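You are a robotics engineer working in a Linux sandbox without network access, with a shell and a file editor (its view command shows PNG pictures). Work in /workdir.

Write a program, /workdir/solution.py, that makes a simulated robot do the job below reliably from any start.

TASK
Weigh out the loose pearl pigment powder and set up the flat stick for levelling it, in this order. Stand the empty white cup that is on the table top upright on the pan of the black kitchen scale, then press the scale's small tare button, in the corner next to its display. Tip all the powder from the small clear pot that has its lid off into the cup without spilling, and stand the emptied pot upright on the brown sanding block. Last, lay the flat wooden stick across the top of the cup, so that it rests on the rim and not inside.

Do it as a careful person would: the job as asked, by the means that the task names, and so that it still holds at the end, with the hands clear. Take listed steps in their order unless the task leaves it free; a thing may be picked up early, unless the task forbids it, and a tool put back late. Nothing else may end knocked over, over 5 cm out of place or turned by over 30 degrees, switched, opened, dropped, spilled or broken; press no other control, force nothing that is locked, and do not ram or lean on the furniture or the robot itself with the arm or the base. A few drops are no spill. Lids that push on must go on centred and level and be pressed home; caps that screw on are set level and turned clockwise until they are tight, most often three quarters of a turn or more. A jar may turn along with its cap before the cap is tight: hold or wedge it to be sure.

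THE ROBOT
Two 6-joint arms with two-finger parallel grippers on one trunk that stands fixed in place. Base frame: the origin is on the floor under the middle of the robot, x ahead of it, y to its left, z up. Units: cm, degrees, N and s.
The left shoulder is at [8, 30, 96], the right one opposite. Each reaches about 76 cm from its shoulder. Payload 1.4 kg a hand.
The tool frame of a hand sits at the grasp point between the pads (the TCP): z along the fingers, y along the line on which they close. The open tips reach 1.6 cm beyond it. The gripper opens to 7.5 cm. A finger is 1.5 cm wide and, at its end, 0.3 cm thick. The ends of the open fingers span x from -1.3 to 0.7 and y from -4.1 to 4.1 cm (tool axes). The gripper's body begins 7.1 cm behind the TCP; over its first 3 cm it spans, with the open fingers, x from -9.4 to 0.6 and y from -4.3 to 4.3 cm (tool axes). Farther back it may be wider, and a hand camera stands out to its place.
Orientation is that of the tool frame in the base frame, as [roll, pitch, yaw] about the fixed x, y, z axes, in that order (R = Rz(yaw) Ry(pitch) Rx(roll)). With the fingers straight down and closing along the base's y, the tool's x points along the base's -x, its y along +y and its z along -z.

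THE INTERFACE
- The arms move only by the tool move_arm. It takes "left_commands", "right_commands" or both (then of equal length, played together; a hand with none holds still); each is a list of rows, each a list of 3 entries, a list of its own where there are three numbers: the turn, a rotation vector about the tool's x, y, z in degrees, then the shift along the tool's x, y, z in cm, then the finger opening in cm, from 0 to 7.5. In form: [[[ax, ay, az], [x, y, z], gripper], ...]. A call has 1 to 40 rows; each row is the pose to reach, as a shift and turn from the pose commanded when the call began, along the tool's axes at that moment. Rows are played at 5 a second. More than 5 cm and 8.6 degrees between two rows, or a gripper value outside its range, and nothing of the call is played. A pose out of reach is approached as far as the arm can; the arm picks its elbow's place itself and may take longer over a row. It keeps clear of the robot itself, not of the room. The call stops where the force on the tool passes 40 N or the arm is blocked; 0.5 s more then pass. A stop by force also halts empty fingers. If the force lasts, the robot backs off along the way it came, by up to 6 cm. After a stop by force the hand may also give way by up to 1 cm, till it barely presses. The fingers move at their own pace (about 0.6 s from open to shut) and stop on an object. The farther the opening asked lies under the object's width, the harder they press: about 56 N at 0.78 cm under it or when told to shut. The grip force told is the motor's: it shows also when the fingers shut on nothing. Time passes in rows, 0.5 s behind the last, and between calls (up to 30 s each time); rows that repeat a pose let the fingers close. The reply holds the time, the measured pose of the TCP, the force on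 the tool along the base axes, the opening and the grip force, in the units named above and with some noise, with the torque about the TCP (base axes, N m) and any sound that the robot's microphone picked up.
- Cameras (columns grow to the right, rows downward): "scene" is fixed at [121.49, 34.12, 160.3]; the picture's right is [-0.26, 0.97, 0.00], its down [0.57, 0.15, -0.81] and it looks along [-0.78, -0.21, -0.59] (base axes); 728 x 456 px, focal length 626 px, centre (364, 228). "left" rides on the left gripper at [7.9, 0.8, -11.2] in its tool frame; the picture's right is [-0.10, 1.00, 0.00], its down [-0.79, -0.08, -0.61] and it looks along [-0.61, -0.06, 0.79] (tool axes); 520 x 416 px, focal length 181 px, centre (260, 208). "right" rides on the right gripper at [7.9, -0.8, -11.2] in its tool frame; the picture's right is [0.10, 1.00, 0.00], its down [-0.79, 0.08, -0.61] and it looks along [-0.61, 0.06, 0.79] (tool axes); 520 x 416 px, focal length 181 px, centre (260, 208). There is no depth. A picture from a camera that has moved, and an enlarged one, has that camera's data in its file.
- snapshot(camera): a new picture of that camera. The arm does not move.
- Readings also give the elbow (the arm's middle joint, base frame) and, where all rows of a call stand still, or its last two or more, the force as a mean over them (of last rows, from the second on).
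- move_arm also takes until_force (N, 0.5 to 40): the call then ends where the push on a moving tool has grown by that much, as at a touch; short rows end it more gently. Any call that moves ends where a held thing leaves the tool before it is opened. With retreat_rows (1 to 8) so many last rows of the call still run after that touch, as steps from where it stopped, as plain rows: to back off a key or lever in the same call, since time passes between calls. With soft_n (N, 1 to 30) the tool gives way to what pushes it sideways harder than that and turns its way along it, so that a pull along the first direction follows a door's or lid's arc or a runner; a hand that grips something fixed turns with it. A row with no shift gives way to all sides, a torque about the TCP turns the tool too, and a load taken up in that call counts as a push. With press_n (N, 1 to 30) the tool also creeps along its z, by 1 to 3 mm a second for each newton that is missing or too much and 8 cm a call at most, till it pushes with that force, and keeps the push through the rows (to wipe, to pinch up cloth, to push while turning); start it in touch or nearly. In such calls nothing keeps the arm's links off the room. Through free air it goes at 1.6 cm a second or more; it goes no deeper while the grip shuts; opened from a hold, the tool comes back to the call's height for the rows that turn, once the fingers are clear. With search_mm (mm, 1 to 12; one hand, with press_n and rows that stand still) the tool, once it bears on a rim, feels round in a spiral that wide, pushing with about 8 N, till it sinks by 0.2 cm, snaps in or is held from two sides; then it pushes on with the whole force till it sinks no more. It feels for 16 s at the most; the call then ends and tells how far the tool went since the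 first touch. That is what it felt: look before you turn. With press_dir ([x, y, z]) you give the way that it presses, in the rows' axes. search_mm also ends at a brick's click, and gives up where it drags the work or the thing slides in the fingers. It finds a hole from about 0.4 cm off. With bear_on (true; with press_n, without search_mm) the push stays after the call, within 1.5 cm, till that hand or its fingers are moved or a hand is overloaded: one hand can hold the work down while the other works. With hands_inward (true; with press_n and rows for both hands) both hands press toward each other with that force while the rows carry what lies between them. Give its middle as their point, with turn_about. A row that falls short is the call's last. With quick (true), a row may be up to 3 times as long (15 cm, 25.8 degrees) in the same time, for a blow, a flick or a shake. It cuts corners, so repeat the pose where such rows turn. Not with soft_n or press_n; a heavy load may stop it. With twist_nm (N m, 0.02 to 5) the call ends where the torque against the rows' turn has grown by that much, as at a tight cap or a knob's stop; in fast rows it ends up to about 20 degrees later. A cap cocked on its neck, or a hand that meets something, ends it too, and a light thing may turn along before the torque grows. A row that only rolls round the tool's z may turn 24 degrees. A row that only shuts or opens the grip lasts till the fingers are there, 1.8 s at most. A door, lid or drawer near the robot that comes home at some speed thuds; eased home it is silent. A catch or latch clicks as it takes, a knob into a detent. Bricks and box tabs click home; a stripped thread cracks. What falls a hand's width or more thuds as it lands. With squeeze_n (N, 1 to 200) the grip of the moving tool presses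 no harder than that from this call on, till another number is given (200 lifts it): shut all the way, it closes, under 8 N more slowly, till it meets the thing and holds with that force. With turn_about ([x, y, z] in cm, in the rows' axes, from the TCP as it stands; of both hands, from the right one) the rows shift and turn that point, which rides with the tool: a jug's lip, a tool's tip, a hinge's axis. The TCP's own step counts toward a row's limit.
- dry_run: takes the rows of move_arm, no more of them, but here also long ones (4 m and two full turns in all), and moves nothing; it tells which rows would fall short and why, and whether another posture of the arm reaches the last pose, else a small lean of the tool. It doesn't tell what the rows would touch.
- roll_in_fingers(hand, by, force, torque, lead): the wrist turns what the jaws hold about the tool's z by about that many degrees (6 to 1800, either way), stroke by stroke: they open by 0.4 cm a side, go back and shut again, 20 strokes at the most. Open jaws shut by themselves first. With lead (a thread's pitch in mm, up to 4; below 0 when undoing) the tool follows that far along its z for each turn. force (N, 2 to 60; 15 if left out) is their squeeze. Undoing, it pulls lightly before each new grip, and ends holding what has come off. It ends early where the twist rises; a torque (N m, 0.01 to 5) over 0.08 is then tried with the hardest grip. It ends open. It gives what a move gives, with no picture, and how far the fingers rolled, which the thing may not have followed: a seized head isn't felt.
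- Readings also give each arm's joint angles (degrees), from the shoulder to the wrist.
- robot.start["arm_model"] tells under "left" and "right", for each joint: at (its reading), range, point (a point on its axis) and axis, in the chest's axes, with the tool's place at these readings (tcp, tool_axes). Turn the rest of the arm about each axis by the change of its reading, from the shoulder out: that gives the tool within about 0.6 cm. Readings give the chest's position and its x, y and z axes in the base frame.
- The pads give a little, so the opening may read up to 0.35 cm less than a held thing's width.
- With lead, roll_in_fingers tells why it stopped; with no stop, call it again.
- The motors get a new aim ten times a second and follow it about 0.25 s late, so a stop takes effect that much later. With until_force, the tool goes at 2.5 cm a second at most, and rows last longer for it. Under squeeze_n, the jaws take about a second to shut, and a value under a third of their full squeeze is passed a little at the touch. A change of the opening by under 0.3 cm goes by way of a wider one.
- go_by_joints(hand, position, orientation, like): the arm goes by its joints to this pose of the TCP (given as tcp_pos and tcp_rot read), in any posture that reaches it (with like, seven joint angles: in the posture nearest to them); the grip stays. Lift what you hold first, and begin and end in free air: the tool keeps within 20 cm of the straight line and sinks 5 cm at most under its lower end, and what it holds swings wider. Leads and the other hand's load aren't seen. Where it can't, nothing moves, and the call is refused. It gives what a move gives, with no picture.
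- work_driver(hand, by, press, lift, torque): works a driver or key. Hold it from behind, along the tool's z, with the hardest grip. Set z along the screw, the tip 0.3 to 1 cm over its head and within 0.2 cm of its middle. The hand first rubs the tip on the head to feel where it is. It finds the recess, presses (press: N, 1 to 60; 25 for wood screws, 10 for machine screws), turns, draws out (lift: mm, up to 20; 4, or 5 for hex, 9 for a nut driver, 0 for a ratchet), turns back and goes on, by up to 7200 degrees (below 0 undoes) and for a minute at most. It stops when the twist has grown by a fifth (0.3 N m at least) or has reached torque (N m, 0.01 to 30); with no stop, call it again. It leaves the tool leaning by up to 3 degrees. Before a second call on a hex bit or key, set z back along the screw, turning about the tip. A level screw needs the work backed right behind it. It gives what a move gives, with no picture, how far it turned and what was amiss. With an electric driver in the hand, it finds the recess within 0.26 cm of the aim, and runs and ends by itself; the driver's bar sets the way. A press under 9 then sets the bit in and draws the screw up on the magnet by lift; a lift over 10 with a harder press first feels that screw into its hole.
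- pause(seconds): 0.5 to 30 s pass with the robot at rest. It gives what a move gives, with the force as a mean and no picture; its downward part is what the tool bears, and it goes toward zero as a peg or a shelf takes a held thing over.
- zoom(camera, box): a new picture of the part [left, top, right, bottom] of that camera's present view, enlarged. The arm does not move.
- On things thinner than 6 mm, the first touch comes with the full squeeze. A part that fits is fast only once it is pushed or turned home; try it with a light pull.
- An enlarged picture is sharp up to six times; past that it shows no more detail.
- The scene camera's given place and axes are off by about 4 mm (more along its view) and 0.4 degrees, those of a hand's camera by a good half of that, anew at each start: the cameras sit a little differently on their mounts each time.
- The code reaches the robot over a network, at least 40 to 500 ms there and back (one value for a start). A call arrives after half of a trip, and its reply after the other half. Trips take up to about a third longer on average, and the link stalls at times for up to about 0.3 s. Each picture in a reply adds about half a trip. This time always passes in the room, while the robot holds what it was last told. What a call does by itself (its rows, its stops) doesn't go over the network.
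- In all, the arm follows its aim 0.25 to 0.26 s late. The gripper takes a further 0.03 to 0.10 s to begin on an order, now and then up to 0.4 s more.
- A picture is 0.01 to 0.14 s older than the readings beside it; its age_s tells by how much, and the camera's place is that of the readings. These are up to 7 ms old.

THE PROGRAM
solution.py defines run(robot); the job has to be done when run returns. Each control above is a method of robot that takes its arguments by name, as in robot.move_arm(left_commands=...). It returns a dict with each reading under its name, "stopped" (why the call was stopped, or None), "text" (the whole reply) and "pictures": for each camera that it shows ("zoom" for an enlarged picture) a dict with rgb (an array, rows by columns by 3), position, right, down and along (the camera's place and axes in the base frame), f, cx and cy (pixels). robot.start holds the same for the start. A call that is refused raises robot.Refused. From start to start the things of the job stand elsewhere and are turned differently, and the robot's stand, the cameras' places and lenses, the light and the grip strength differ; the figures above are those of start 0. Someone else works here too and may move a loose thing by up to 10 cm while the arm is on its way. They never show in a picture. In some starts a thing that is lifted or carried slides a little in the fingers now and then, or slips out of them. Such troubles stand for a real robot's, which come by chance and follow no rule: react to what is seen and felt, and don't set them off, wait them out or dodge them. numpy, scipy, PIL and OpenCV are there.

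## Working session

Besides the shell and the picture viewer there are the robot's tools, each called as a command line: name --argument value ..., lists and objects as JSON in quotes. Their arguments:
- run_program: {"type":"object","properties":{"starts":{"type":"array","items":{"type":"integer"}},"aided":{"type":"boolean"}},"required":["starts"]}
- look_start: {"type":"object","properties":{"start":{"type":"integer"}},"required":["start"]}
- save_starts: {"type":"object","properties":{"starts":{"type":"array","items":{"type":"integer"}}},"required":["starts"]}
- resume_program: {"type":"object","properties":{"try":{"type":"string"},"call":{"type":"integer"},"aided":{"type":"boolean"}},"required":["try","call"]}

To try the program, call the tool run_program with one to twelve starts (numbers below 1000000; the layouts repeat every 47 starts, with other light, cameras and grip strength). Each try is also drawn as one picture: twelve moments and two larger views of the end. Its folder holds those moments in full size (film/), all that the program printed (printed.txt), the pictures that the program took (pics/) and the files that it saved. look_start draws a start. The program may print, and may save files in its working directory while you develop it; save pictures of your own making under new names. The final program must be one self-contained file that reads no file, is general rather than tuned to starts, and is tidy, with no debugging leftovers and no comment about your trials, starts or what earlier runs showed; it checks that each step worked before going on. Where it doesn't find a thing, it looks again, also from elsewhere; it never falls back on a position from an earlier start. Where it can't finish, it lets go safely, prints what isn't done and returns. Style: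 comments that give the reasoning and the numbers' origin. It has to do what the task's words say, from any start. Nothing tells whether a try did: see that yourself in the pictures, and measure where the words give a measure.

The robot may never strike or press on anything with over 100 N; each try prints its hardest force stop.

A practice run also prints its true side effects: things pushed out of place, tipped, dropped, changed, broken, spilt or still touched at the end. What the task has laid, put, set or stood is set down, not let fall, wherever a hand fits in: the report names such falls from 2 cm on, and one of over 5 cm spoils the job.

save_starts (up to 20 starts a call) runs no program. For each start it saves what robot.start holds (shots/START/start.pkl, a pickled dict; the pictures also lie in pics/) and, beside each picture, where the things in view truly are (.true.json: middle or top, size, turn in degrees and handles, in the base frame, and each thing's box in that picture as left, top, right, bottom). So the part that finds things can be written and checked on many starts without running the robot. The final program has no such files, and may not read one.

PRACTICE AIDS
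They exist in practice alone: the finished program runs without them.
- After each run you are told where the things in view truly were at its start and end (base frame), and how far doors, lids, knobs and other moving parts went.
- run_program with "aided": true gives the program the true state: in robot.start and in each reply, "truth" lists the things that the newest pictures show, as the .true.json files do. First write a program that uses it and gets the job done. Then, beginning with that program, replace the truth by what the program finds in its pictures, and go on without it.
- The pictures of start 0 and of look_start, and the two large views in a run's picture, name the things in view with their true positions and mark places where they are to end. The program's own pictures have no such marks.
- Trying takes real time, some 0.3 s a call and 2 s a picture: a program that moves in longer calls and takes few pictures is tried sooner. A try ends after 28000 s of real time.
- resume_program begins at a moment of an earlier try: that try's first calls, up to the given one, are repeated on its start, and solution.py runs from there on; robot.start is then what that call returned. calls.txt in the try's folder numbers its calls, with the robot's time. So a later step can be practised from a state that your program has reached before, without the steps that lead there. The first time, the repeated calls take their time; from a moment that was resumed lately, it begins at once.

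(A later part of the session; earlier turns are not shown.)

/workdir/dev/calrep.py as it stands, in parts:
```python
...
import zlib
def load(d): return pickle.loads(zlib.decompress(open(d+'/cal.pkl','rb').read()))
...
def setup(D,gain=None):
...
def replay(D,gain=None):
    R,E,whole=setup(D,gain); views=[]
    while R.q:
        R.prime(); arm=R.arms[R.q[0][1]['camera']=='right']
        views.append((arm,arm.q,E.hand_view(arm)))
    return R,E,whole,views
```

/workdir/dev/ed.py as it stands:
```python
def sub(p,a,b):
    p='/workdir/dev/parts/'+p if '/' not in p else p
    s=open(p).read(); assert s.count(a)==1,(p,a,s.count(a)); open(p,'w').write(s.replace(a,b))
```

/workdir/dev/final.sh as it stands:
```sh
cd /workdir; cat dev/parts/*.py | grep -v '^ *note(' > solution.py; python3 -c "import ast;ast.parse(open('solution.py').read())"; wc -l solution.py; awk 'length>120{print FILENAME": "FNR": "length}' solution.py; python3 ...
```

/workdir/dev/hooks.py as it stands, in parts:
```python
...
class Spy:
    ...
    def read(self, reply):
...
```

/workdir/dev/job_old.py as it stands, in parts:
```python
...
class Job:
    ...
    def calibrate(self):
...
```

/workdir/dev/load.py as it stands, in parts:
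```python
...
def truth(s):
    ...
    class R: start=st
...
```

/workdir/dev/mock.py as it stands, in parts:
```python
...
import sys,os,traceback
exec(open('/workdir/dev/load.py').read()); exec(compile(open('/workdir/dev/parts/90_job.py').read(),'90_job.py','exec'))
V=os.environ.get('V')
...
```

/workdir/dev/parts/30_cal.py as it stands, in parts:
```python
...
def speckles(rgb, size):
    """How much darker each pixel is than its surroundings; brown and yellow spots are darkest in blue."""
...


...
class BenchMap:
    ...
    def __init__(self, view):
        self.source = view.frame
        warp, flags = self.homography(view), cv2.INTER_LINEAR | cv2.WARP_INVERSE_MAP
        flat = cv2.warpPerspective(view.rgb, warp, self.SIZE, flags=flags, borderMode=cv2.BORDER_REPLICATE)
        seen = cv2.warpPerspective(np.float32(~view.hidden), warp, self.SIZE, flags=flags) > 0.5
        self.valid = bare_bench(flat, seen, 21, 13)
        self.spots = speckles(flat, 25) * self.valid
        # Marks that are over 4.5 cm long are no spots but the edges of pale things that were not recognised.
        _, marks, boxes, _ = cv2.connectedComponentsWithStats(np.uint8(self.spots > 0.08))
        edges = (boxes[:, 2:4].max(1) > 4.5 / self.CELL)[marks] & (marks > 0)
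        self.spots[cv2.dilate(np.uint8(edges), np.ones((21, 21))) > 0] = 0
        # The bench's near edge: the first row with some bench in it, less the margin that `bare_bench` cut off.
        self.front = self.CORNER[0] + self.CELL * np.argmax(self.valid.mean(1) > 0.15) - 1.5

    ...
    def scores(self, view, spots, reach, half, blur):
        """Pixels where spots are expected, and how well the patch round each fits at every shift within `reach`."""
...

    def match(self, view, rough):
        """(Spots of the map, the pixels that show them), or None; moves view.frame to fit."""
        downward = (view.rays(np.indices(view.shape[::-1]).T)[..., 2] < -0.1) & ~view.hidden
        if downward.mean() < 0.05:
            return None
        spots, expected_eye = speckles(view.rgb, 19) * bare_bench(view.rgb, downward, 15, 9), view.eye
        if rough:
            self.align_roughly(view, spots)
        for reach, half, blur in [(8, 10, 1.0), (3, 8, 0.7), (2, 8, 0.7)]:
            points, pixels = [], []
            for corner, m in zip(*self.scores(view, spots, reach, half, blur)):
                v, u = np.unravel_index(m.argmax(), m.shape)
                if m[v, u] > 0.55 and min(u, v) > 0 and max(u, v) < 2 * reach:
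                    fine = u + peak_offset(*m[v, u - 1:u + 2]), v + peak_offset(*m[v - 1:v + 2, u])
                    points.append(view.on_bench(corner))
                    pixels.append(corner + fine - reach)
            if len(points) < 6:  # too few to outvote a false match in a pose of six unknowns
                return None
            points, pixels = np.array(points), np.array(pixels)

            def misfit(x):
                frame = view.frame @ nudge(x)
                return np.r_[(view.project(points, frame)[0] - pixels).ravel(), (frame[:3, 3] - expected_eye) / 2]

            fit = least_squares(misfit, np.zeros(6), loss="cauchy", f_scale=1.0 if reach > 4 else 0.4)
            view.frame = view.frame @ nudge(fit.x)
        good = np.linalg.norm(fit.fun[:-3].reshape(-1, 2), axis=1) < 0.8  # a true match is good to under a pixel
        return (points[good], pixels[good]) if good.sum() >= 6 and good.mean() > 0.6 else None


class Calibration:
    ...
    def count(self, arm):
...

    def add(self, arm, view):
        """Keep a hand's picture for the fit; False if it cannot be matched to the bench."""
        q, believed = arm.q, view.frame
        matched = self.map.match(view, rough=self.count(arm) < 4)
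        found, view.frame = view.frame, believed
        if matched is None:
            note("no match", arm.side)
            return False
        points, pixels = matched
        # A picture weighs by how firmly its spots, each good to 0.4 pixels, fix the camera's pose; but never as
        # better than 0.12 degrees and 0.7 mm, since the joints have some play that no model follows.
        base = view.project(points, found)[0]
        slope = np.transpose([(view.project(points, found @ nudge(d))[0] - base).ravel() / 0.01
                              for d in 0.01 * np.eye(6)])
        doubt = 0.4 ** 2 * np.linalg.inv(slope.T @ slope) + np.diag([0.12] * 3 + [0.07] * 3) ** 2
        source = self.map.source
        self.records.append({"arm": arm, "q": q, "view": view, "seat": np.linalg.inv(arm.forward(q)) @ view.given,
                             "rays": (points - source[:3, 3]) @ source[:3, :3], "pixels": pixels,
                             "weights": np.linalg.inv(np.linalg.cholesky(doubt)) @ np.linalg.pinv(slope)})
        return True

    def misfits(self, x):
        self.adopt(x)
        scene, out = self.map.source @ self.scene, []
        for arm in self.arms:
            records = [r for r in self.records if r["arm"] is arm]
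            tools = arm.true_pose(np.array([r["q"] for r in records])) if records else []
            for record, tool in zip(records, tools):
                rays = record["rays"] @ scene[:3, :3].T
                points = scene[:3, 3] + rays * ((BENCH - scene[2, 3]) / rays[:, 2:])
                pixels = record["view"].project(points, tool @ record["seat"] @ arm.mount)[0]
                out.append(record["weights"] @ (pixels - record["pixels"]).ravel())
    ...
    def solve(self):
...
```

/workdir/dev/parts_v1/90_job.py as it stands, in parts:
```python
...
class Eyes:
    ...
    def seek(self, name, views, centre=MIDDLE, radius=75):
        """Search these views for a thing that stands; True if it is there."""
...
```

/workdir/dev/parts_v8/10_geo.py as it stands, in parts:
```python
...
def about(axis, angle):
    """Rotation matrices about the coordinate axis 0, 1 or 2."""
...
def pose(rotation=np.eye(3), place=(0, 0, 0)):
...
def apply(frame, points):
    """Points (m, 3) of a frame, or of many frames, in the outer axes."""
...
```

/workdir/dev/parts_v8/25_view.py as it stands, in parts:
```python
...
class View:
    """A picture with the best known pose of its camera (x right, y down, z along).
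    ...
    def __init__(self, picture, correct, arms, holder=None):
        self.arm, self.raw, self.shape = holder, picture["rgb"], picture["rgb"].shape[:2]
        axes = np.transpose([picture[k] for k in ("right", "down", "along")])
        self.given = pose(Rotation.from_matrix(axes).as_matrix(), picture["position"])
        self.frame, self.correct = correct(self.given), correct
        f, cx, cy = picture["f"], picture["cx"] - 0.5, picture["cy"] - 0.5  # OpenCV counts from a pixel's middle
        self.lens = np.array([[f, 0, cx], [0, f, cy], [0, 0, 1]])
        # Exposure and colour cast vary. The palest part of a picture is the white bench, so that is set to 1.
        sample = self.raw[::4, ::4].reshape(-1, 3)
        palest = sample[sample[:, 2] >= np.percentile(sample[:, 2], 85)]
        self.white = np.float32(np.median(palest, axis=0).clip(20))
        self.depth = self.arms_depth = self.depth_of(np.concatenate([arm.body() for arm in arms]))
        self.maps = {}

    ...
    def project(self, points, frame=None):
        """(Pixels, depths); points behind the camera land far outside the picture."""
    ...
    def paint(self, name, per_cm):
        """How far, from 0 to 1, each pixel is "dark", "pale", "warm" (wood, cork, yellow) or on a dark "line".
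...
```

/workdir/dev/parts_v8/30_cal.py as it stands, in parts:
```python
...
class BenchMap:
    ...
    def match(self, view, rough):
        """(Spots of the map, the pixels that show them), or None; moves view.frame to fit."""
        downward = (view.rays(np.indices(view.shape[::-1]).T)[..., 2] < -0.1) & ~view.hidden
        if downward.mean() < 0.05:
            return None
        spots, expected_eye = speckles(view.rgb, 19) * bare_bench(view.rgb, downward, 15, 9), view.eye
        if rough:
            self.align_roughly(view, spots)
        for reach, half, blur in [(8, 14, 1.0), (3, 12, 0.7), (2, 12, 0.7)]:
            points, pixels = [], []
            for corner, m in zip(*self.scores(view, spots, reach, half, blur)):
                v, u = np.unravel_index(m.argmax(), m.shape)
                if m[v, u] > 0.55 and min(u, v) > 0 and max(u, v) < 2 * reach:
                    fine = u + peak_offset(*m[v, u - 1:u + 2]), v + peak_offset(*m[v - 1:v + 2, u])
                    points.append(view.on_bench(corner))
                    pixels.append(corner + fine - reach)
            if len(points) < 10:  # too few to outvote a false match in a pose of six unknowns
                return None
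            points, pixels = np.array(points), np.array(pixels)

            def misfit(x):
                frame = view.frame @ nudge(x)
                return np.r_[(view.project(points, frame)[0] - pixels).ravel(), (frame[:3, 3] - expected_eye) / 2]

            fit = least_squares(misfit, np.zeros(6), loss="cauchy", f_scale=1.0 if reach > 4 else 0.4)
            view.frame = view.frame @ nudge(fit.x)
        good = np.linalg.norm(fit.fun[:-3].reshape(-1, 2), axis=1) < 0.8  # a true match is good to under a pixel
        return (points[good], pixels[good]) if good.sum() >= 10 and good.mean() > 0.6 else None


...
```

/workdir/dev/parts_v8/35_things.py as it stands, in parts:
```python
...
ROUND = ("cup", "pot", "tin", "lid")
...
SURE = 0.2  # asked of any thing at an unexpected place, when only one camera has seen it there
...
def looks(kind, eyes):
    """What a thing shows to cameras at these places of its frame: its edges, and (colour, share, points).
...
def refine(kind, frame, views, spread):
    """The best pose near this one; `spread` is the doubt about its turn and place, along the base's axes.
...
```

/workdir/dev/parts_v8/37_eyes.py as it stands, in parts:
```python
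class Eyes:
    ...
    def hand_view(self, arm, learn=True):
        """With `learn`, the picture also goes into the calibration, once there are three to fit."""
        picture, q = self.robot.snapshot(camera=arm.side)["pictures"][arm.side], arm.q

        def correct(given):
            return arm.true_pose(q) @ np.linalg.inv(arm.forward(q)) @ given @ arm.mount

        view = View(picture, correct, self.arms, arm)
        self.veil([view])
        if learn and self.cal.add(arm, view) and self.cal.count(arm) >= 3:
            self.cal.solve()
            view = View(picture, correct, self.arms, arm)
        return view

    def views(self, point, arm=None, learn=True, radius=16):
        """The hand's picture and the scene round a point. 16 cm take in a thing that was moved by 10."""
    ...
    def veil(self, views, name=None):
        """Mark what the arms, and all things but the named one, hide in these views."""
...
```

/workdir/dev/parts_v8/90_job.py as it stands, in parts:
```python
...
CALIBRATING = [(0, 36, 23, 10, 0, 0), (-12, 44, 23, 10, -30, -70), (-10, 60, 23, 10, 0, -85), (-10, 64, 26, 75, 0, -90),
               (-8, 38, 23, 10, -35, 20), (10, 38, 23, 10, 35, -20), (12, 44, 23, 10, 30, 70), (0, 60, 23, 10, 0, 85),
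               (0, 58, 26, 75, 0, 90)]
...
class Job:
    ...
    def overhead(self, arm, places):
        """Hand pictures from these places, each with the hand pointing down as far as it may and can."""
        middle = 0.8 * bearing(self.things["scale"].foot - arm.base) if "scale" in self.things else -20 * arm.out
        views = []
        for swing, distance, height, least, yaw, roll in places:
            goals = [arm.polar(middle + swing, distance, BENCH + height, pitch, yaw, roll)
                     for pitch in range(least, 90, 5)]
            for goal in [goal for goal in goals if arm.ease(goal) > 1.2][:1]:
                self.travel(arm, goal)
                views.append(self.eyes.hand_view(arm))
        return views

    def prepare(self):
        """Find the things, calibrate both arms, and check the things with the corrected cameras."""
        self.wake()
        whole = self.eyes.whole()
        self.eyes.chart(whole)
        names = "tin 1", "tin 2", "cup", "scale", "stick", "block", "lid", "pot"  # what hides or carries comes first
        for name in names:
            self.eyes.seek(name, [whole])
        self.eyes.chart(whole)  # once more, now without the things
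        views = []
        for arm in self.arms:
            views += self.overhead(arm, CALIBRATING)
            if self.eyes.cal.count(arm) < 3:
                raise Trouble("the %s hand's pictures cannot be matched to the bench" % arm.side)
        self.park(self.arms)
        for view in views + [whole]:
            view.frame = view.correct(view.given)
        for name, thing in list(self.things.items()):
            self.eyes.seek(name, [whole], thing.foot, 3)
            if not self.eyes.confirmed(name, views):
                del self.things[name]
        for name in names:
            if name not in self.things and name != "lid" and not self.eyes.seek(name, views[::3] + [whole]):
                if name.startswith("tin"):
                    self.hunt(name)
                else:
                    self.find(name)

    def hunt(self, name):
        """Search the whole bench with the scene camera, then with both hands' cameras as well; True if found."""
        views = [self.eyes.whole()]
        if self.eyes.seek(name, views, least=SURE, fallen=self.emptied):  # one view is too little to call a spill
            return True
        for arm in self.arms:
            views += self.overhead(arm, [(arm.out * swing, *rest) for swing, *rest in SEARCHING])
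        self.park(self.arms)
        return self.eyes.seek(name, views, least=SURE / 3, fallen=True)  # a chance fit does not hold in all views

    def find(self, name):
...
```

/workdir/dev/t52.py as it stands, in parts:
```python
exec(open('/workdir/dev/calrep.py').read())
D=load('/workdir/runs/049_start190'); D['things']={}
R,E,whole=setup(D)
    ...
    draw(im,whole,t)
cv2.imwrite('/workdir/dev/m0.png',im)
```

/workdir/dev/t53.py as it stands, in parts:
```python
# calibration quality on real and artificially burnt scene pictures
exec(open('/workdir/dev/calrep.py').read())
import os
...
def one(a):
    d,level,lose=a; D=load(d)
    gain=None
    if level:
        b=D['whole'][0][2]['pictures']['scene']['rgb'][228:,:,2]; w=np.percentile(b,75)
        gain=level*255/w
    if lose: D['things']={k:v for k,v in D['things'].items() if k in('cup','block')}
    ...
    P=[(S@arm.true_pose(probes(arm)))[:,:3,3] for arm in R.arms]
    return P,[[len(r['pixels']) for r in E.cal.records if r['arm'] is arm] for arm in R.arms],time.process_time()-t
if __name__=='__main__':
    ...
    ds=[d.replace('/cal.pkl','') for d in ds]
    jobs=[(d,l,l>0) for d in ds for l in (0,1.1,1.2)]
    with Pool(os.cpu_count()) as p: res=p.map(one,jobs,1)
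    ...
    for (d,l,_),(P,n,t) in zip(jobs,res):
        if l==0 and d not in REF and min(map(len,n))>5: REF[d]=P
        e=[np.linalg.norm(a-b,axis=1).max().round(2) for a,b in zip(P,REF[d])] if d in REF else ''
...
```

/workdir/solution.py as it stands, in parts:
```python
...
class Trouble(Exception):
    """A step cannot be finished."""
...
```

```bash
cd /workdir && cp dev/parts_v8/30_cal.py dev/parts/30_cal.py && python3 - <<'E'
import sys
sys.path.insert(0,'dev')
from ed import sub
sub('30_cal.py','''        self.spots = speckles(flat, 25) * self.valid
''','''        self.spots = speckles(flat, 25) * self.valid
        # Marks that are over 4.5 cm long are no spots but the edges of pale things that were not recognised.
        _, marks, boxes, _ = cv2.connectedComponentsWithStats(np.uint8(self.spots > 0.08))
        edges = (boxes[:, 2:4].max(1) > 4.5 / self.CELL)[marks] & (marks > 0)
        self.spots[cv2.dilate(np.uint8(edges), np.ones((21, 21))) > 0] = 0
''')
sub('30_cal.py','''    def match(self, view, rough):
        """(Spots of the map, the pixels that show them), or None; moves view.frame to fit."""''','''    def match(self, view, rough, fewest):
        """(Spots of the map, the pixels that show them), or None if they are too few; moves view.frame to fit."""''')
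sub('30_cal.py','''        for reach, half, blur in [(8, 14, 1.0), (3, 12, 0.7), (2, 12, 0.7)]:
            points, pixels = [], []
            for corner, m in zip(*self.scores(view, spots, reach, half, blur)):''','''        for reach, blur in [(8, 1.0), (3, 0.7), (2, 0.7)]:
            points, pixels = [], []
            # A patch about as wide as two spots; a narrower one where the map lacks the fainter neighbours.
            for corner, m in zip(*self.scores(view, spots, reach, fewest + (4 if reach > 4 else 2), blur)):''')
sub('30_cal.py','''            if len(points) < 10:  # too few to outvote a false match in a pose of six unknowns
''','''            if len(points) < fewest:
''')
sub('30_cal.py','good.sum() >= 10 and','good.sum() >= fewest and')
sub('30_cal.py','''    def add(self, arm, view):
        """Keep a hand's picture for the fit; False if it cannot be matched to the bench."""
        q, believed = arm.q, view.frame
        matched = self.map.match(view, rough=self.count(arm) < 4)
''','''    def add(self, view, fewest=10):
        """Take a hand's picture into the fit, which needs three; False if it cannot be matched to the bench.

        Ten spots outvote a false match in a pose of six unknowns.
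        """
        arm, q, believed = view.arm, view.q, view.frame
        matched = self.map.match(view, self.count(arm) < 4, fewest)
''')
sub('30_cal.py','''@ np.linalg.pinv(slope)})
        return True
''','''@ np.linalg.pinv(slope)})
        if self.count(arm) >= 3:
            self.solve()
        return True

    def glean(self, views):
        """An overexposed scene shows few spots. Make do with down to six a picture, but take the surer ones first."""
        for fewest in (10, 9, 8, 7, 6):
            for view in views:
                if all(record["view"] is not view for record in self.records):
                    view.frame = view.correct(view.given)
                    self.add(view, fewest)
''')
sub('25_view.py','''        self.arm, self.raw, self.shape = holder, picture["rgb"], picture["rgb"].shape[:2]
''','''        self.arm, self.q = holder, holder.q if holder else None
        self.raw, self.shape = picture["rgb"], picture["rgb"].shape[:2]
''')
sub('37_eyes.py','''        """With `learn`, the picture also goes into the calibration, once there are three to fit."""''','''        """With `learn`, the picture also goes into the calibration."""''')
sub('37_eyes.py','''        if learn and self.cal.add(arm, view) and self.cal.count(arm) >= 3:
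            self.cal.solve()
            view = View(picture, correct, self.arms, arm)
        return view
''','''        return View(picture, correct, self.arms, arm) if learn and self.cal.add(view) else view
''')
E
python3 - <<'E'
s=open('/workdir/dev/calrep.py').read()
s=s.replace('''        views.append((arm,arm.q,E.hand_view(arm)))
''','''        views.append((arm,arm.q,E.hand_view(arm)))
        if not R.q or R.q[0][1]['camera']!=arm.side:
            if E.cal.count(arm)<6: E.cal.glean([v for a,_,v in views if a is arm])
''')
open('/workdir/dev/calrep.py','w').write(s)
s=open('/workdir/dev/t53.py').read()
s=s.replace("return P,[[len(r['pixels']) for r in E.cal.records if r['arm'] is arm] for arm in R.arms]","m=np.linalg.norm(E.cal.misfits(E.cal.x)[:-len(E.cal.x)].reshape(-1,6),axis=1)\n    return P,[[len(r['pixels']) for r in E.cal.records if r['arm'] is arm] for arm in R.arms]+[[round(float(m.max(initial=0)),1)]]").replace("min(map(len,n))","min(map(len,n[:2]))").replace("(0,1.1,1.2)","(0,1.1,1.2,1.3)")
open('/workdir/dev/t53.py','w').write(s)
E
export OMP_NUM_THREADS=1 OPENBLAS_NUM_THREADS=1; python3 dev/t53.py
```

```text
start157 0 [0.02 0.02] [44 42 24 22 66 35 28 21] [21 21 31 20 47 22 19 31 33] [2.8] 5s
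start157 1.1 [0.1  0.12] [42 28 19 51 19 18] [19 13 19 14 40 15 12 28 22] [2.8] 4s
start157 1.2 [0.25 0.17] [28 19 34 15 28 20 10 15 36 14 10 10] [12 13 12 10 22 12 10 17 13] [2.5] 6s
start157 1.3 [0.27 0.28] [16 13 19 16 20 9 8 8 8 7] [10 15 11 10 15 11 10 10 8 9 11] [3.1] 9s
start165 0 [0.04 0.03] [35 41 45 51 18 70 53 37 35] [53 49 50 53 45 46 56 36 39] [2.6] 5s
start165 1.1 [0.06 0.11] [35 25 42 29 54 34 20 18] [37 34 41 35 21 27 41 22 26] [2.6] 5s
start165 1.2 [0.16 0.11] [25 20 30 20 34 25] [22 24 24 24 13 20 25 17 16] [2.6] 4s
start165 1.3 [0.27 0.22] [15 12 11 24 20 15 12 11 25 20 8] [14 16 14 15 17 22 12 13] [2.0] 6s
start167 0 [0.05 0.06] [27 40 24 21 35 33 30 47 38] [42 37 33 37 49 12 17 38 32] [2.4] 5s
start167 1.1 [0.12 0.08] [21 35 20 18 30 30 27 47 37] [32 36 29 33 47 11 34 24] [2.4] 5s
start167 1.2 [0.16 0.25] [17 24 19 18 26 24 14 40 31] [28 31 27 30 41 30 23] [2.8] 4s
start167 1.3 [0.18 0.22] [14 10 12 20 15 11 15 10 10 12 24 9 11 9] [20 19 14 15 20 19 13 26] [2.1] 9s
start169 0 [0.07 0.12] [30 29 20 20 15 30 18 28 24] [33 25 19 39 22 34 28] [2.7] 5s
start169 1.1 [0.25 0.18] [19 29 18 16 15 24 11 24 22] [22 19 11 14 27 16 20 19] [3.0] 5s
start169 1.2 [0.3 0.2] [12 12 16 14 13 12 15 14 13 11 9 8 8 7] [14 12 13 12 11 11] [2.8] 6s
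start169 1.3 [0.37 0.19] [9 9 10 6 9 7] [10 10 10 10 10 8 7 7 6] [2.2] 10s
start179 0 [0.02 0.06] [25 26 26 28 12 24 26 19 19] [34 30 17 20 42 19 22 21] [2.7] 5s
start179 1.1 [0.3  0.26] [10 13 18 12 16 13] [24 18 10 27 24 24 13 16 9 7 8 13] [2.2] 6s
start179 1.2 [0.33 0.18] [10 10 11 9 9 7 6] [15 13 19 17 17 12 9] [2.1] 9s
start179 1.3 [1.22 0.93] [8 7 6 7] [15 15 9 9 6] [8.9] 9s
start190 0 [0.17 0.09] [10 11 9 9 8 8 7] [11 12 18 14 13 12 20 14 9 7] [3.2] 9s
start190 1.1 [0.79 0.21] [6] [8 7 7] [1.8] 9s
start190 1.2 [2.31 0.98] [] [6] [20.5] 9s
start190 1.3 [2.31 0.98] [] [] [0.0] 9s
_start60 0 [0.02 0.02] [34 54 29 36 37 28 24 40 40] [32 27 27 26 68 14 34 31] [2.5] 5s
_start60 1.1 [0.05 0.08] [22 28 20 23 21 19 20 24 20] [17 15 18 15 34 14] [2.4] 4s
_start60 1.2 [0.26 0.23] [12 14 14 12 11 11] [12 11 12 14 12 11 14 14 8 8 11 8] [2.0] 6s
_start60 1.3 [0.25 0.44] [11 11 9 9 10 9 8 7 6 8] [9 10 6 8 6] [2.4] 10s
_start79 0 [0.05 0.06] [55 86 38 46 54 42 76 59 46] [33 36 42 51 67 12 27 57 38] [2.9] 6s
_start79 1.1 [0.09 0.09] [53 72 39 39 51 31 68 61 57] [33 41 41 45 66 11 26 43 33] [2.7] 5s
_start79 1.2 [0.08 0.15] [33 52 26 20 38 26 46 34 37] [20 26 31 36 37 18 32 19] [2.6] 5s
_start79 1.3 [0.05 0.16] [28 32 15 12 23 17 35 22 22] [14 15 20 21 25 25 13] [2.6] 4s
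```

```bash
cd /workdir && python3 - <<'E'
import sys
sys.path.insert(0,'dev')
from ed import sub
sub('30_cal.py','record["view"] is not view for','record["view"].raw is not view.raw for')
E
python3 - <<'E'
import glob,re,numpy as np
M=[]
for f in glob.glob('/workdir/runs/03[4-7]_*/log.txt')+glob.glob('/workdir/runs/02[3-5]_*/log.txt'):
    L=re.findall(r'cal \[[^\]]*\] \[([^\]]*)\]',open(f).read())
    if L: M.append(max(map(float,L[-1].split())))
print(len(M),np.sort(M)[::-1][:20])
E
export OMP_NUM_THREADS=1 OPENBLAS_NUM_THREADS=1; python3 dev/t53.py | grep -E " 1.[23] |190"; sed -i 's/fewest + (4 if reach > 4 else 2)/(14 if reach > 4 else 12)/' dev/parts/30_cal.py; echo; python3 dev/t53.py | grep -E " 1.[23] |190"
```

```text
50 [8.37 6.31 6.02 5.52 5.28 5.26 5.18 4.95 4.77 4.75 4.6  4.36 4.22 4.17
 4.01 4.   3.88 3.77 3.74 3.64]
start157 1.2 [0.23 0.13] [28 19 34 15 10 15 10 10] [12 13 12 10 23 12 10 18] [2.5] 5s
start157 1.3 [0.31 0.26] [16 13 19 11 9 8 8] [10 15 11 10 10 9 9 10] [3.0] 8s
start165 1.2 [0.16 0.11] [25 20 30 20 34 25] [22 24 24 24 13 20 25 17 16] [2.6] 4s
start165 1.3 [0.2  0.12] [15 12 11 24 20 8] [14 16 14 16 13 21 12 13] [2.2] 5s
start167 1.2 [0.16 0.25] [17 24 19 18 26 24 14 40 31] [28 31 27 30 41 30 23] [2.8] 4s
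start167 1.3 [0.14 0.18] [14 10 12 20 15 10 10 8 8] [20 19 14 16 25 15] [2.4] 6s
start169 1.2 [0.16 0.11] [12 12 16 14 13 8 7 9 9] [14 12 13 12 11 11] [2.6] 5s
start169 1.3 [0.47 0.26] [9 9 10 6 9 7] [10 10 10 9 7 6] [2.1] 9s
start179 1.2 [0.32 0.26] [10 11 8 11 8 8 6] [15 13 19 9 9 10] [2.1] 8s
start179 1.3 [1.13 0.89] [8 7 6 7] [15 9 10 7 7] [9.3] 9s
start190 0 [0.14 0.21] [10 9 9 8 8 8] [11 12 18 14 7 9 6] [3.3] 8s
start190 1.1 [0.79 0.21] [6] [8 7 7] [1.8] 9s
start190 1.2 [2.31 0.98] [] [6] [20.5] 8s
start190 1.3 [2.31 0.98] [] [] [0.0] 9s
_start60 1.2 [0.19 0.15] [12 14 14 12 11 11] [12 11 12 14 8 8 11 8] [2.1] 5s
_start60 1.3 [0.29 0.48] [11 9 9 10 9 6 8 6 8] [9 10 6 8 6] [2.4] 9s
_start79 1.2 [0.08 0.15] [33 52 26 20 38 26 46 34 37] [20 26 31 36 37 18 32 19] [2.6] 5s
_start79 1.3 [0.05 0.16] [28 32 15 12 23 17 35 22 22] [14 15 20 21 25 25 13] [2.6] 4s

start157 1.2 [0.23 0.14] [28 19 34 15 10 15 10] [12 13 12 10 24 11 10 16 14] [2.6] 6s
start157 1.3 [0.15 0.25] [16 13 19 9 9 8] [10 15 11 8 7 8 7] [23.4] 9s
start165 1.2 [0.16 0.11] [25 20 30 20 34 25] [22 24 24 24 13 20 25 17 16] [2.6] 5s
start165 1.3 [0.28 0.16] [15 12 11 24 20 7] [14 16 14 15 14 22 13 12] [2.4] 5s
start167 1.2 [0.16 0.25] [17 24 19 18 26 24 14 40 31] [28 31 27 30 41 30 23] [2.8] 4s
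start167 1.3 [0.14 0.26] [14 10 12 20 15 10 8 7] [20 19 14 15] [2.1] 6s
start169 1.2 [0.47 0.45] [12 12 16 14 13 7 7 6 9] [14 12 13 10 12 11] [3.0] 5s
start169 1.3 [0.42 0.2 ] [9 7 6 10] [10 10 10 8 7] [2.0] 9s
start179 1.2 [0.29 0.22] [10 9 8 8 6 6] [15 13 19 8 9] [1.5] 8s
start179 1.3 [0.58 0.46] [8 6] [15 9 9 6] [1.7] 9s
start190 0 [0.11 0.12] [10 9 8 8 8 7 6] [11 12 18 14 9 7] [2.9] 8s
start190 1.1 [0.88 0.2 ] [6] [7 7 6] [1.6] 10s
start190 1.2 [2.31 0.98] [] [] [0.0] 9s
start190 1.3 [2.31 0.98] [] [] [0.0] 9s
_start60 1.2 [0.2  0.16] [12 14 14 12 11 11] [12 11 12 14 8 10 6 6] [2.2] 5s
_start60 1.3 [0.31 0.52] [11 9 9 7 7 6 7 6] [9 10 6 7 6] [2.3] 10s
_start79 1.2 [0.08 0.15] [33 52 26 20 38 26 46 34 37] [20 26 31 36 37 18 32 19] [2.6] 5s
_start79 1.3 [0.05 0.16] [28 32 15 12 23 17 35 22 22] [14 15 20 21 25 25 13] [2.6] 5s
```

```bash
cd /workdir && python3 - <<'E'
import sys
sys.path.insert(0,'dev')
from ed import sub
sub('30_cal.py','''        for reach, blur in [(8, 1.0), (3, 0.7), (2, 0.7)]:
            points, pixels = [], []
            # A patch about as wide as two spots; a narrower one where the map lacks the fainter neighbours.
            for corner, m in zip(*self.scores(view, spots, reach, (14 if reach > 4 else 12), blur)):''','''        for reach, half, blur in [(8, 14, 1.0), (3, 12, 0.7), (2, 12, 0.7)]:
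            points, pixels = [], []
            for corner, m in zip(*self.scores(view, spots, reach, half, blur)):''')
sub('90_job.py','''    def prepare(self):''','''    def calibrate(self, arm):
        """Take hand pictures until five match the bench: 30 figures for the arm's 24 errors. Returns them all."""
        views, cal = [], self.eyes.cal
        for aside in (0, 15, -15):
            views += self.overhead(arm, [(swing + aside * arm.out, *rest) for swing, *rest in CALIBRATING])
            if cal.count(arm) <= 5:
                cal.glean(views)
            if cal.count(arm) >= 5:
                return views
        raise Trouble("the %s hand's pictures cannot be matched to the bench" % arm.side)

    def prepare(self):''')
sub('90_job.py','''        views = []
        for arm in self.arms:
            views += self.overhead(arm, CALIBRATING)
            if self.eyes.cal.count(arm) < 3:
                raise Trouble("the %s hand's pictures cannot be matched to the bench" % arm.side)
''','''        views = [view for arm in self.arms for view in self.calibrate(arm)]
''')
E
sh dev/final.sh; diff dev/solution_clean_v8.py solution.py; sh dev/build.sh
```

```text
1826 solution.py
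337c337,338
<         self.arm, self.raw, self.shape = holder, picture["rgb"], picture["rgb"].shape[:2]
---
>         self.arm, self.q = holder, holder.q if holder else None
>         self.raw, self.shape = picture["rgb"], picture["rgb"].shape[:2]
494a496,499
>         # Marks that are over 4.5 cm long are no spots but the edges of pale things that were not recognised.
>         _, marks, boxes, _ = cv2.connectedComponentsWithStats(np.uint8(self.spots > 0.08))
>         edges = (boxes[:, 2:4].max(1) > 4.5 / self.CELL)[marks] & (marks > 0)
>         self.spots[cv2.dilate(np.uint8(edges), np.ones((21, 21))) > 0] = 0
536,537c541,542
<     def match(self, view, rough):
<         """(Spots of the map, the pixels that show them), or None; moves view.frame to fit."""
---
>     def match(self, view, rough, fewest):
>         """(Spots of the map, the pixels that show them), or None if they are too few; moves view.frame to fit."""
552c557
<             if len(points) < 10:  # too few to outvote a false match in a pose of six unknowns
---
>             if len(points) < fewest:
563c568
<         return (points[good], pixels[good]) if good.sum() >= 10 and good.mean() > 0.6 else None
---
>         return (points[good], pixels[good]) if good.sum() >= fewest and good.mean() > 0.6 else None
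591,594c596,602
<     def add(self, arm, view):
<         """Keep a hand's picture for the fit; False if it cannot be matched to the bench."""
<         q, believed = arm.q, view.frame
<         matched = self.map.match(view, rough=self.count(arm) < 4)
---
>     def add(self, view, fewest=10):
>         """Take a hand's picture into the fit, which needs three; False if it cannot be matched to the bench.
> 
>         Ten spots outvote a false match in a pose of six unknowns.
>         """
>         arm, q, believed = view.arm, view.q, view.frame
>         matched = self.map.match(view, self.count(arm) < 4, fewest)
608a617,618
>         if self.count(arm) >= 3:
>             self.solve()
610a621,628
>     def glean(self, views):
>         """An overexposed scene shows few spots. Make do with down to six a picture, but take the surer ones first."""
>         for fewest in (10, 9, 8, 7, 6):
>             for view in views:
>                 if all(record["view"].raw is not view.raw for record in self.records):
>                     view.frame = view.correct(view.given)
>                     self.add(view, fewest)
> 
937c955
<         """With `learn`, the picture also goes into the calibration, once there are three to fit."""
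---
>         """With `learn`, the picture also goes into the calibration."""
945,948c963
<         if learn and self.cal.add(arm, view) and self.cal.count(arm) >= 3:
<             self.cal.solve()
<             view = View(picture, correct, self.arms, arm)
<         return view
---
>         return View(picture, correct, self.arms, arm) if learn and self.cal.add(view) else view
1416a1432,1442
>     def calibrate(self, arm):
>         """Take hand pictures until five match the bench: 30 figures for the arm's 24 errors. Returns them all."""
>         views, cal = [], self.eyes.cal
>         for aside in (0, 15, -15):
>             views += self.overhead(arm, [(swing + aside * arm.out, *rest) for swing, *rest in CALIBRATING])
>             if cal.count(arm) <= 5:
>                 cal.glean(views)
>             if cal.count(arm) >= 5:
>                 return views
>         raise Trouble("the %s hand's pictures cannot be matched to the bench" % arm.side)
> 
1426,1430c1452
<         views = []
<         for arm in self.arms:
<             views += self.overhead(arm, CALIBRATING)
<             if self.eyes.cal.count(arm) < 3:
<                 raise Trouble("the %s hand's pictures cannot be matched to the bench" % arm.side)
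---
>         views = [view for arm in self.arms for view in self.calibrate(arm)]
```

run_program --starts '[190]' --aided true

```text
start 190: the program ran to its end; ended at 408 s after 163 calls; force stops 0; side effects: none; picture: runs/050_start190/film.png
truly, at the start (base frame, cm): mixing cup middle [61.0, 22.5, 94.7], turned -90.0 degrees; kitchen scale pan top [52.8, 6.5, 91.8], turned -90.0 degrees; kitchen scale tare button middle [42.4, 1.0, 91.9], slid to -0.0 (shut 0.0, open 0.2); pearl pigment pot middle [54.5, -13.1, 104.0], turned 1.0 degrees; sanding block middle [47.5, -36.0, 91.5], turned -104.0 degrees; stir stick middle [48.0, 31.5, 101.9], turned -105.0 degrees; gloss paint tin middle [48.0, 31.5, 95.9], turned -90.0 degrees; lid middle [42.0, -10.5, 90.5], turned -90.0 degrees; kitchen scale middle [51.0, 6.5, 90.9], turned -90.0 degrees; gloss paint tin middle [55.0, -10.5, 95.9], turned -90.0 degrees; glove drawer middle [56.4, -10.5, 76.5], slid to 0.0 (shut 0.0, open 38.0); clamp drawer middle [56.5, 50.2, 76.5], slid to 0.0 (shut 0.0, open 38.0); mixing drawer middle [56.5, -61.8, 76.5], slid to 0.0 (shut 0.0, open 38.0)
truly, at the end (base frame, cm): mixing cup middle [52.9, 6.2, 96.5], turned -113.0 degrees; kitchen scale pan top [52.8, 6.5, 91.8], turned -90.0 degrees; kitchen scale tare button middle [42.4, 1.0, 91.9], slid to -0.0 (shut 0.0, open 0.2); pearl pigment pot middle [47.6, -35.8, 95.2], turned 39.0 degrees; sanding block middle [47.5, -36.0, 91.5], turned -104.0 degrees; stir stick middle [52.8, 6.1, 101.4], turned -105.0 degrees; gloss paint tin middle [48.0, 31.5, 95.9], turned -90.0 degrees
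truly, parts that move: kitchen scale tare button slides from 0 (shut) to 2 (open) mm: -0 at the start, -0 to 1.7 on the way, -0 at the end; glove drawer slides from 0 (shut) to 380 (open) mm: 0 at the start, 0 to 0 on the way, 0 at the end; clamp drawer slides from 0 (shut) to 380 (open) mm: 0 at the start, 0 to 0 on the way, 0 at the end; mixing drawer slides from 0 (shut) to 380 (open) mm: 0 at the start, 0 to 0 on the way, 0 at the end
Done: the powder is in the tared cup, the pot is on the block and the stick lies across the rim.
```

```bash
cd /workdir && sh dev/final.sh; grep -v -E "^cal|^ *\[|^ *[0-9]" runs/050_start190/log.txt | grep -v -E "^(far|   *TRUTH)" | cut -c1-170 | head -130
```

```text
1826 solution.py
seek tin 1 [(array([48.05, 31.52, 90.  ]), 0.18, np.False_)]
     #1 call 7 t=7 err 
seek tin 2 [(array([48.05, 31.52, 90.  ]), 0.18, np.False_)]
     #2 call 7 t=7 err 
seek cup [(array([61.27, 22.37, 90.  ]), 0.36, np.False_)]
     #3 call 7 t=7 err [ 0.27 -0.13  0.05]
seek scale [(array([51.02,  6.55, 90.  ]), 0.13, np.False_)]
     #4 call 7 t=7 err 
seek stick [(array([34.  ,  9.13, 90.  ]), 0.11, np.False_)]
     #5 call 7 t=7 err 
seek block [(array([ 48.11, -35.75,  90.  ]), 0.27, np.False_)]
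     #6 call 7 t=7 err [0.61 0.25 0.  ]
seek lid [(array([80.88, 34.05, 90.  ]), 0.05, np.False_)]
     #7 call 7 t=7 err 
seek pot [(array([53.2 , 29.49, 90.  ]), 0.03, np.False_)]
     #8 call 7 t=7 err 
route left [ 0.   19.16] [21.36 19.16]
route left [ 0.   17.65] [19.07 17.65]
no match left
route left [ 0.   14.12] [17.68 14.12]
no match left
route left [ 0.  14.2] [14.22 14.82]
no match left
route left [ 0.   14.34] [14.34 20.1 ]
no match left
route left [ 0.   16.46] [20.11 16.46]
no match left
route left [ 0.   12.99] [16.55 12.99]
no match left
route left [0.   9.72] [12.93 12.11]
no match left
route left [ 0.   12.27] [12.18 13.76]
no match left
no match left
no match left
no match left
no match left
no match left
no match left
no match left
no match left
no match left
no match left
no match left
no match left
no match left
no match left
no match left
no match left
no match left
no match left
no match left
no match left
no match left
no match left
no match left
no match left
no match left
no match left
no match left
no match left
no match left
route left [0.   9.25] [11.44 20.34]
route right [ 0.   19.64] [21.32 20.78]
route right [ 0.   17.91] [20.63 17.91]
route right [ 0.   18.06] [18.07 18.24]
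no match right
route right [ 0.   15.38] [18.29 15.38]
no match right
route right [ 0.   15.72] [15.32 18.99]
route right [ 0.   18.71] [18.65 20.66]
no match right
route right [ 0.   19.21] [20.83 19.24]
route right [ 0.   18.07] [18.91 18.71]
no match right
route right [ 0.   19.23] [19.15 20.93]
no match right
no match right
no match right
no match right
no match right
no match right
no match right
no match right
no match right
no match right
no match right
no match right
no match right
no match right
no match right
no match right
no match right
no match right
no match right
no match right
route right [ 0.   17.61] [20.3  20.89]
seek cup [(array([61.01, 22.41, 90.  ]), 0.36, np.False_)]
     #9 call 46 t=131 err [ 0.01 -0.09  0.05]
seek block [(array([ 47.76, -35.87,  90.  ]), 0.28, np.False_)]
     #10 call 46 t=131 err [0.26 0.13 0.  ]
seek tin 1 [(array([47.73, 31.57, 90.  ]), 0.38, np.False_)]
     #11 call 46 t=131 err 
seek tin 2 [(array([ 54.79, -10.38,  90.  ]), 0.31, np.False_)]
     #12 call 46 t=131 err 
seek scale [(array([50.7 ,  6.54, 90.  ]), 0.37, np.False_)]
     #13 call 46 t=131 err [-0.3   0.04  0.  ]
seek stick [(array([ 47.81,  31.7 , 101.8 ]), 0.24, np.False_)]
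     #14 call 46 t=131 err [-0.19  0.2   0.  ]
seek pot [(array([ 54.34, -13.03, 101.8 ]), 0.13, np.False_)]
     #15 call 46 t=131 err [-0.16  0.07  0.  ]
plan 10.978445034694417 left of 84
route left [0. 3.] [19.88  3.  ]
no match left
look cup [60.68 22.63 90.  ] 0.36 outline 0.36 rise 0.0
     #16 call 51 t=173 True err [-0.32  0.13  0.05]
  settle [-0.   -0.01  0.25] [ 0.25 -0.01  0.07] [  6.91  38.51  50.25  59.51 102.79  33.29] [5.3, -0.9, 2.3]
  settled [ 0.02 -0.01 -0.16] 
look cup [60.65 22.84 90.  ] 0.28 outline 0.28 rise 0.21999999999999997
     #17 call 56 t=178 True err [-0.35  0.34  0.05]
  settled [ 0.05 -0.23  0.06] 
gap 0.35
in hand cup [60.8  22.56 92.86] [-0.07 -0.36  0.12] [ 1.33 -4.52 -0.01] 0.33
     #18 call 60 t=185 err [-0.18  0.38 -0.01] expected err [-0.03  1.01 -0.11]
left behind False
release False 0
no match left
look scale [50.76  6.49 90.  ] 0.26 outline 0.46 rise 0.0
     #19 call 63 t=190 True err [-0.24 -0.01  0.  ]
in hand cup [52.66  6.54 95.47] [0.05 0.09 0.02] [ 0.28  0.49 -0.  ] 0.39
```

```bash
cd /workdir && grep -A1 -E "^(look|seek|in hand) (stick|pot|scale)" runs/050_start190/log.txt | grep -v "^--" | cut -c1-150 | paste - - | cut -c1-220; cat > dev/t54.py <<'E'
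exec(open('/workdir/dev/calrep.py').read())
D=load('/workdir/runs/049_start190'); D['things']={}
R,E,whole=setup(D); T=truth(190%47); E.veil([whole])
ims=[]
for k in ('stick','tinL','tinR','scale'):
    f,y=T[k]; kind=k[:3] if k.startswith('tin') else k
    t=refine(kind,pose(about(2,y),f),[whole],[0,0,0 if kind in ROUND else 1.5,.5,.5,0])
    e,pp=looks(kind,((whole.eye-t.foot)@t.frame[:3,:3])[None])
    for name,share,pts in pp:
        px=np.round(whole.project(apply(t.frame,pts.reshape(-1,3)))[0]).astype(int)
        print(k,name,share,whole.paint(name,10)[px[:,1],px[:,0]].mean().round(2), whole.raw[px[:,1],px[:,0]][::max(1,len(px)//6)].astype(int).tolist())
cv2.imwrite('/workdir/dev/m0.png',np.vstack([np.uint8(whole.raw.clip(0,255))[330:800,500:1400,::-1],np.repeat(np.uint8(255*whole.paint('warm',10))[330:800,500:1400,None],3,2)]))
E
python3 dev/t54.py
```

```text
seek scale [(array([51.02,  6.55, 90.  ]), 0.13, np.False_)]	     #4 call 7 t=7 err 
seek stick [(array([34.  ,  9.13, 90.  ]), 0.11, np.False_)]	     #5 call 7 t=7 err 
seek pot [(array([53.2 , 29.49, 90.  ]), 0.03, np.False_)]	     #8 call 7 t=7 err 
seek scale [(array([50.7 ,  6.54, 90.  ]), 0.37, np.False_)]	     #13 call 46 t=131 err [-0.3   0.04  0.  ]
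seek stick [(array([ 47.81,  31.7 , 101.8 ]), 0.24, np.False_)]	     #14 call 46 t=131 err [-0.19  0.2   0.  ]
seek pot [(array([ 54.34, -13.03, 101.8 ]), 0.13, np.False_)]	     #15 call 46 t=131 err [-0.16  0.07  0.  ]
look scale [50.76  6.49 90.  ] 0.26 outline 0.46 rise 0.0	     #19 call 63 t=190 True err [-0.24 -0.01  0.  ]
look scale [50.72  6.52 90.  ] 0.38 outline 0.51 rise 0.21999999999999997	     #22 call 74 t=212 True err [-0.28  0.02  0.  ]
look pot [ 54.42 -13.04 101.8 ] 0.22 outline 0.41 rise -0.44000000000000006	     #24 call 81 t=230 True err [-0.08  0.06  0.  ]
look pot [ 54.42 -13.05 101.8 ] 0.19 outline 0.38 rise 0.0	     #25 call 86 t=236 True err [-0.08  0.05  0.  ]
in hand pot [ 54.29 -12.79 102.95] [-0.14  0.07 -0.16] [-2.   -0.51 -0.04] 0.18	     #26 call 90 t=242 err [-0.15  0.15 -0.05] expected err [-0.12 -0.06  0.11]
in hand pot [ 52.97   9.47 106.  ] [0.04 0.02 0.13] [1.99 0.74 0.01] 0.05	     #28 call 93 t=248 err [-0.22  0.2   0.5 ] expected err [-0.26  0.28  0.37]
in hand pot [ 49.86   4.49 102.14] [-0.55  0.13 -0.79] [0.41 2.51 0.03] 0.29	     #29 call 99 t=277 err [-0.65  0.33 -0.36] expected err [-0.29  0.02  0.42]
in hand pot [ 54.76 -10.43 106.05] [ 0.12 -0.02  0.14] [-0.15 -0.98  0.  ] 0.22	     #30 call 102 t=281 err [-0.48  0.29 -0.25] expected err [-0.55  0.34 -0.39]
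look pot [ 55.45 -10.95 101.8 ] 0.24 outline 0.4 rise -0.44000000000000006	     #31 call 108 t=290 True err [-0.05  0.05  0.  ]
look pot [ 55.36 -10.77 101.8 ] 0.09 outline 0.34 rise 0.0	     #32 call 113 t=314 True err [-0.14  0.23  0.  ]
look pot [ 55.42 -10.94 101.8 ] 0.23 outline 0.37 rise 0.0	     #33 call 117 t=318 True err [-0.08  0.06  0.  ]
in hand pot [ 55.4  -10.87 104.36] [-0.    0.04  0.03] [-0.22 -0.06  0.  ] 0.28	     #34 call 121 t=325 err [-0.12  0.23 -0.04] expected err [-0.09  0.19 -0.07]
in hand pot [ 48.15 -35.5  102.45] [ 0.57  0.01 -3.16] [-1.27 -0.51  0.01] 0.18	     #36 call 124 t=332 err [0.2  0.2  0.35] expected err [-0.08 -0.28  3.51]
in hand pot [ 48.08 -35.55  96.33] [ 0.02 -0.12 -0.03] [-0.93  0.25  0.01] 0.24	     #38 call 127 t=335 err [0.23 0.17 0.33] expected err [0.15 0.19 0.35]
look pot [ 47.64 -35.8   93.  ] 0.34 outline 0.48 rise -0.22000000000000003	     #39 call 133 t=345 True err [ 0.04 -0.    0.  ]
look stick [ 47.68  31.58 101.8 ] 0.04 outline 0.5 rise 0.0	     #40 call 138 t=362 True err [-0.32  0.08  0.  ]
look stick [ 47.7   31.72 101.8 ] 0.03 outline 0.49 rise 0.0	     #41 call 143 t=368 True err [-0.3   0.22  0.  ]
in hand stick [ 47.49  32.11 104.18] [ 0.28  0.11 -0.06] [ 1.33 -0.68 -1.58] -0.02	     #42 call 147 t=375 err  expected err [-0.28  0.21  0.04]
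in hand stick [ 52.78   5.97 105.62] [-0.22  0.06 -0.09] [ 2.02 -0.51 -0.51] 0.13	     #44 call 150 t=381 err  expected err [-0.1   0.17  0.11]
look stick [ 52.61   6.19 101.3 ] 0.27 outline 0.47 rise 0.0	     #45 call 156 t=391 True err [-0.19  0.09  0.  ]
look scale [50.77  6.53 90.  ] 0.15 outline 0.47 rise 0.0	     #46 call 159 t=405 True err [-0.23  0.03  0.  ]
look pot [ 47.58 -35.8   93.  ] 0.39 outline 0.5 rise 0.0	     #49 call 162 t=405 True err [-0.02 -0.    0.  ]
look stick [ 52.63   6.27 101.3 ] 0.17 outline 0.44 rise 0.0	     #50 call 163 t=405 True err [-0.17  0.17  0.  ]
stick warm 0.7 0.44 [[255, 255, 254], [255, 256, 247], [255, 256, 253], [256, 257, 238], [254, 254, 250], [254, 255, 229]]
stick warm -0.4 0.45 [[133, 115, 107], [224, 212, 206], [206, 184, 177], [254, 254, 254], [128, 110, 100], [168, 154, 151], [41, 30, 30]]
tinL warm 0.5 1.0 [[155, 112, 28], [207, 170, 97], [215, 176, 87], [218, 182, 113], [218, 174, 78], [228, 193, 138]]
tinL warm -0.5 0.32 [[225, 212, 207], [246, 227, 221], [245, 229, 223], [234, 220, 214], [85, 79, 77], [253, 251, 247]]
tinR warm 0.5 0.98 [[248, 232, 196], [251, 247, 226], [251, 243, 218], [229, 185, 72], [251, 238, 219], [253, 241, 239]]
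tinR warm -0.5 0.54 [[254, 252, 249], [254, 239, 232], [250, 233, 227], [76, 72, 70], [251, 236, 230], [252, 245, 240]]
scale dark 0.6 0.48 [[83, 73, 73], [73, 65, 64], [85, 77, 80], [116, 105, 109], [212, 199, 202], [218, 204, 208], [254, 254, 254]]
scale dark -0.6 0.0 [[253, 253, 253], [255, 254, 255], [255, 255, 255], [254, 254, 254], [253, 252, 253], [253, 244, 242], [254, 253, 253]]
scale pale 0.2 1.0 [[255, 255, 252], [255, 254, 250]]
```

View /workdir/dev/m0.png

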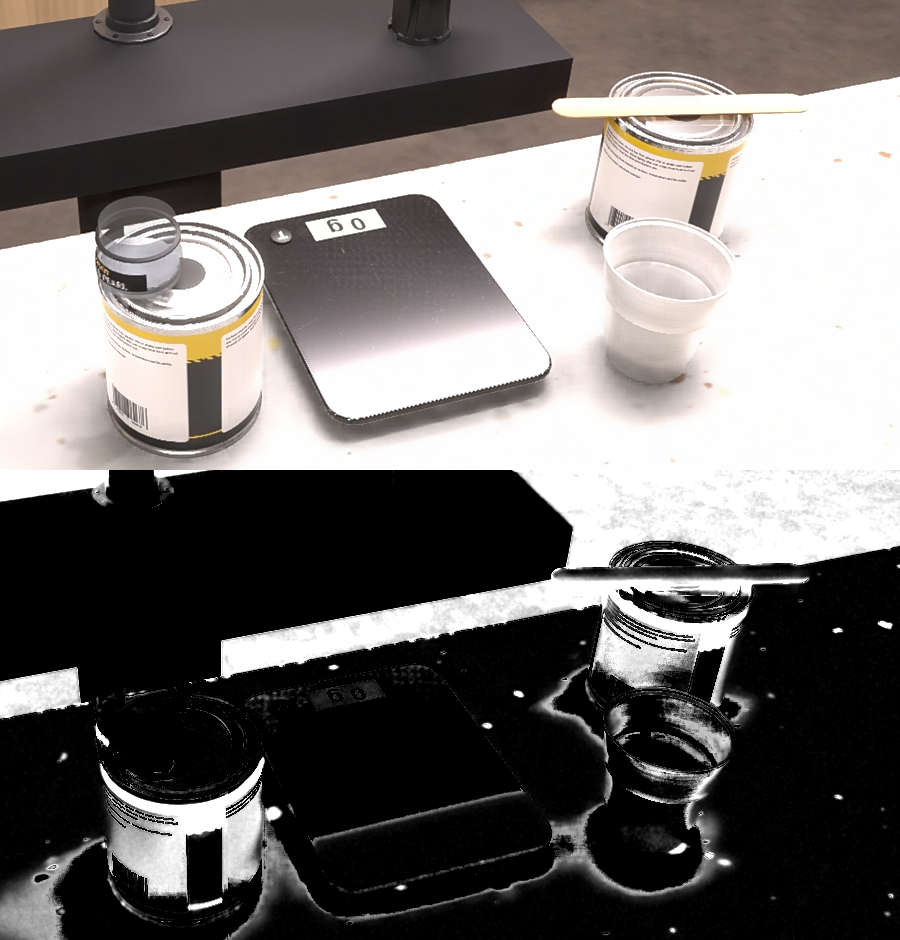

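```bash
cd /workdir && python3 - <<'E'
import sys
sys.path.insert(0,'dev')
from ed import sub
sub('90_job.py','''        return self.eyes.seek(name, views, least=SURE / 3, fallen=True)  # a chance fit does not hold in all views
''','''        # A chance fit does not hold in all views. At last do without the scene, whose colours may be burnt out.
        return any(self.eyes.seek(name, some, least=SURE / 3, fallen=True) for some in (views, views[1:]))
''')
E
sh dev/final.sh; df -h . | tail -1
```

```text
1827 solution.py
/dev/vda        252G   11G   71G  13% /
```

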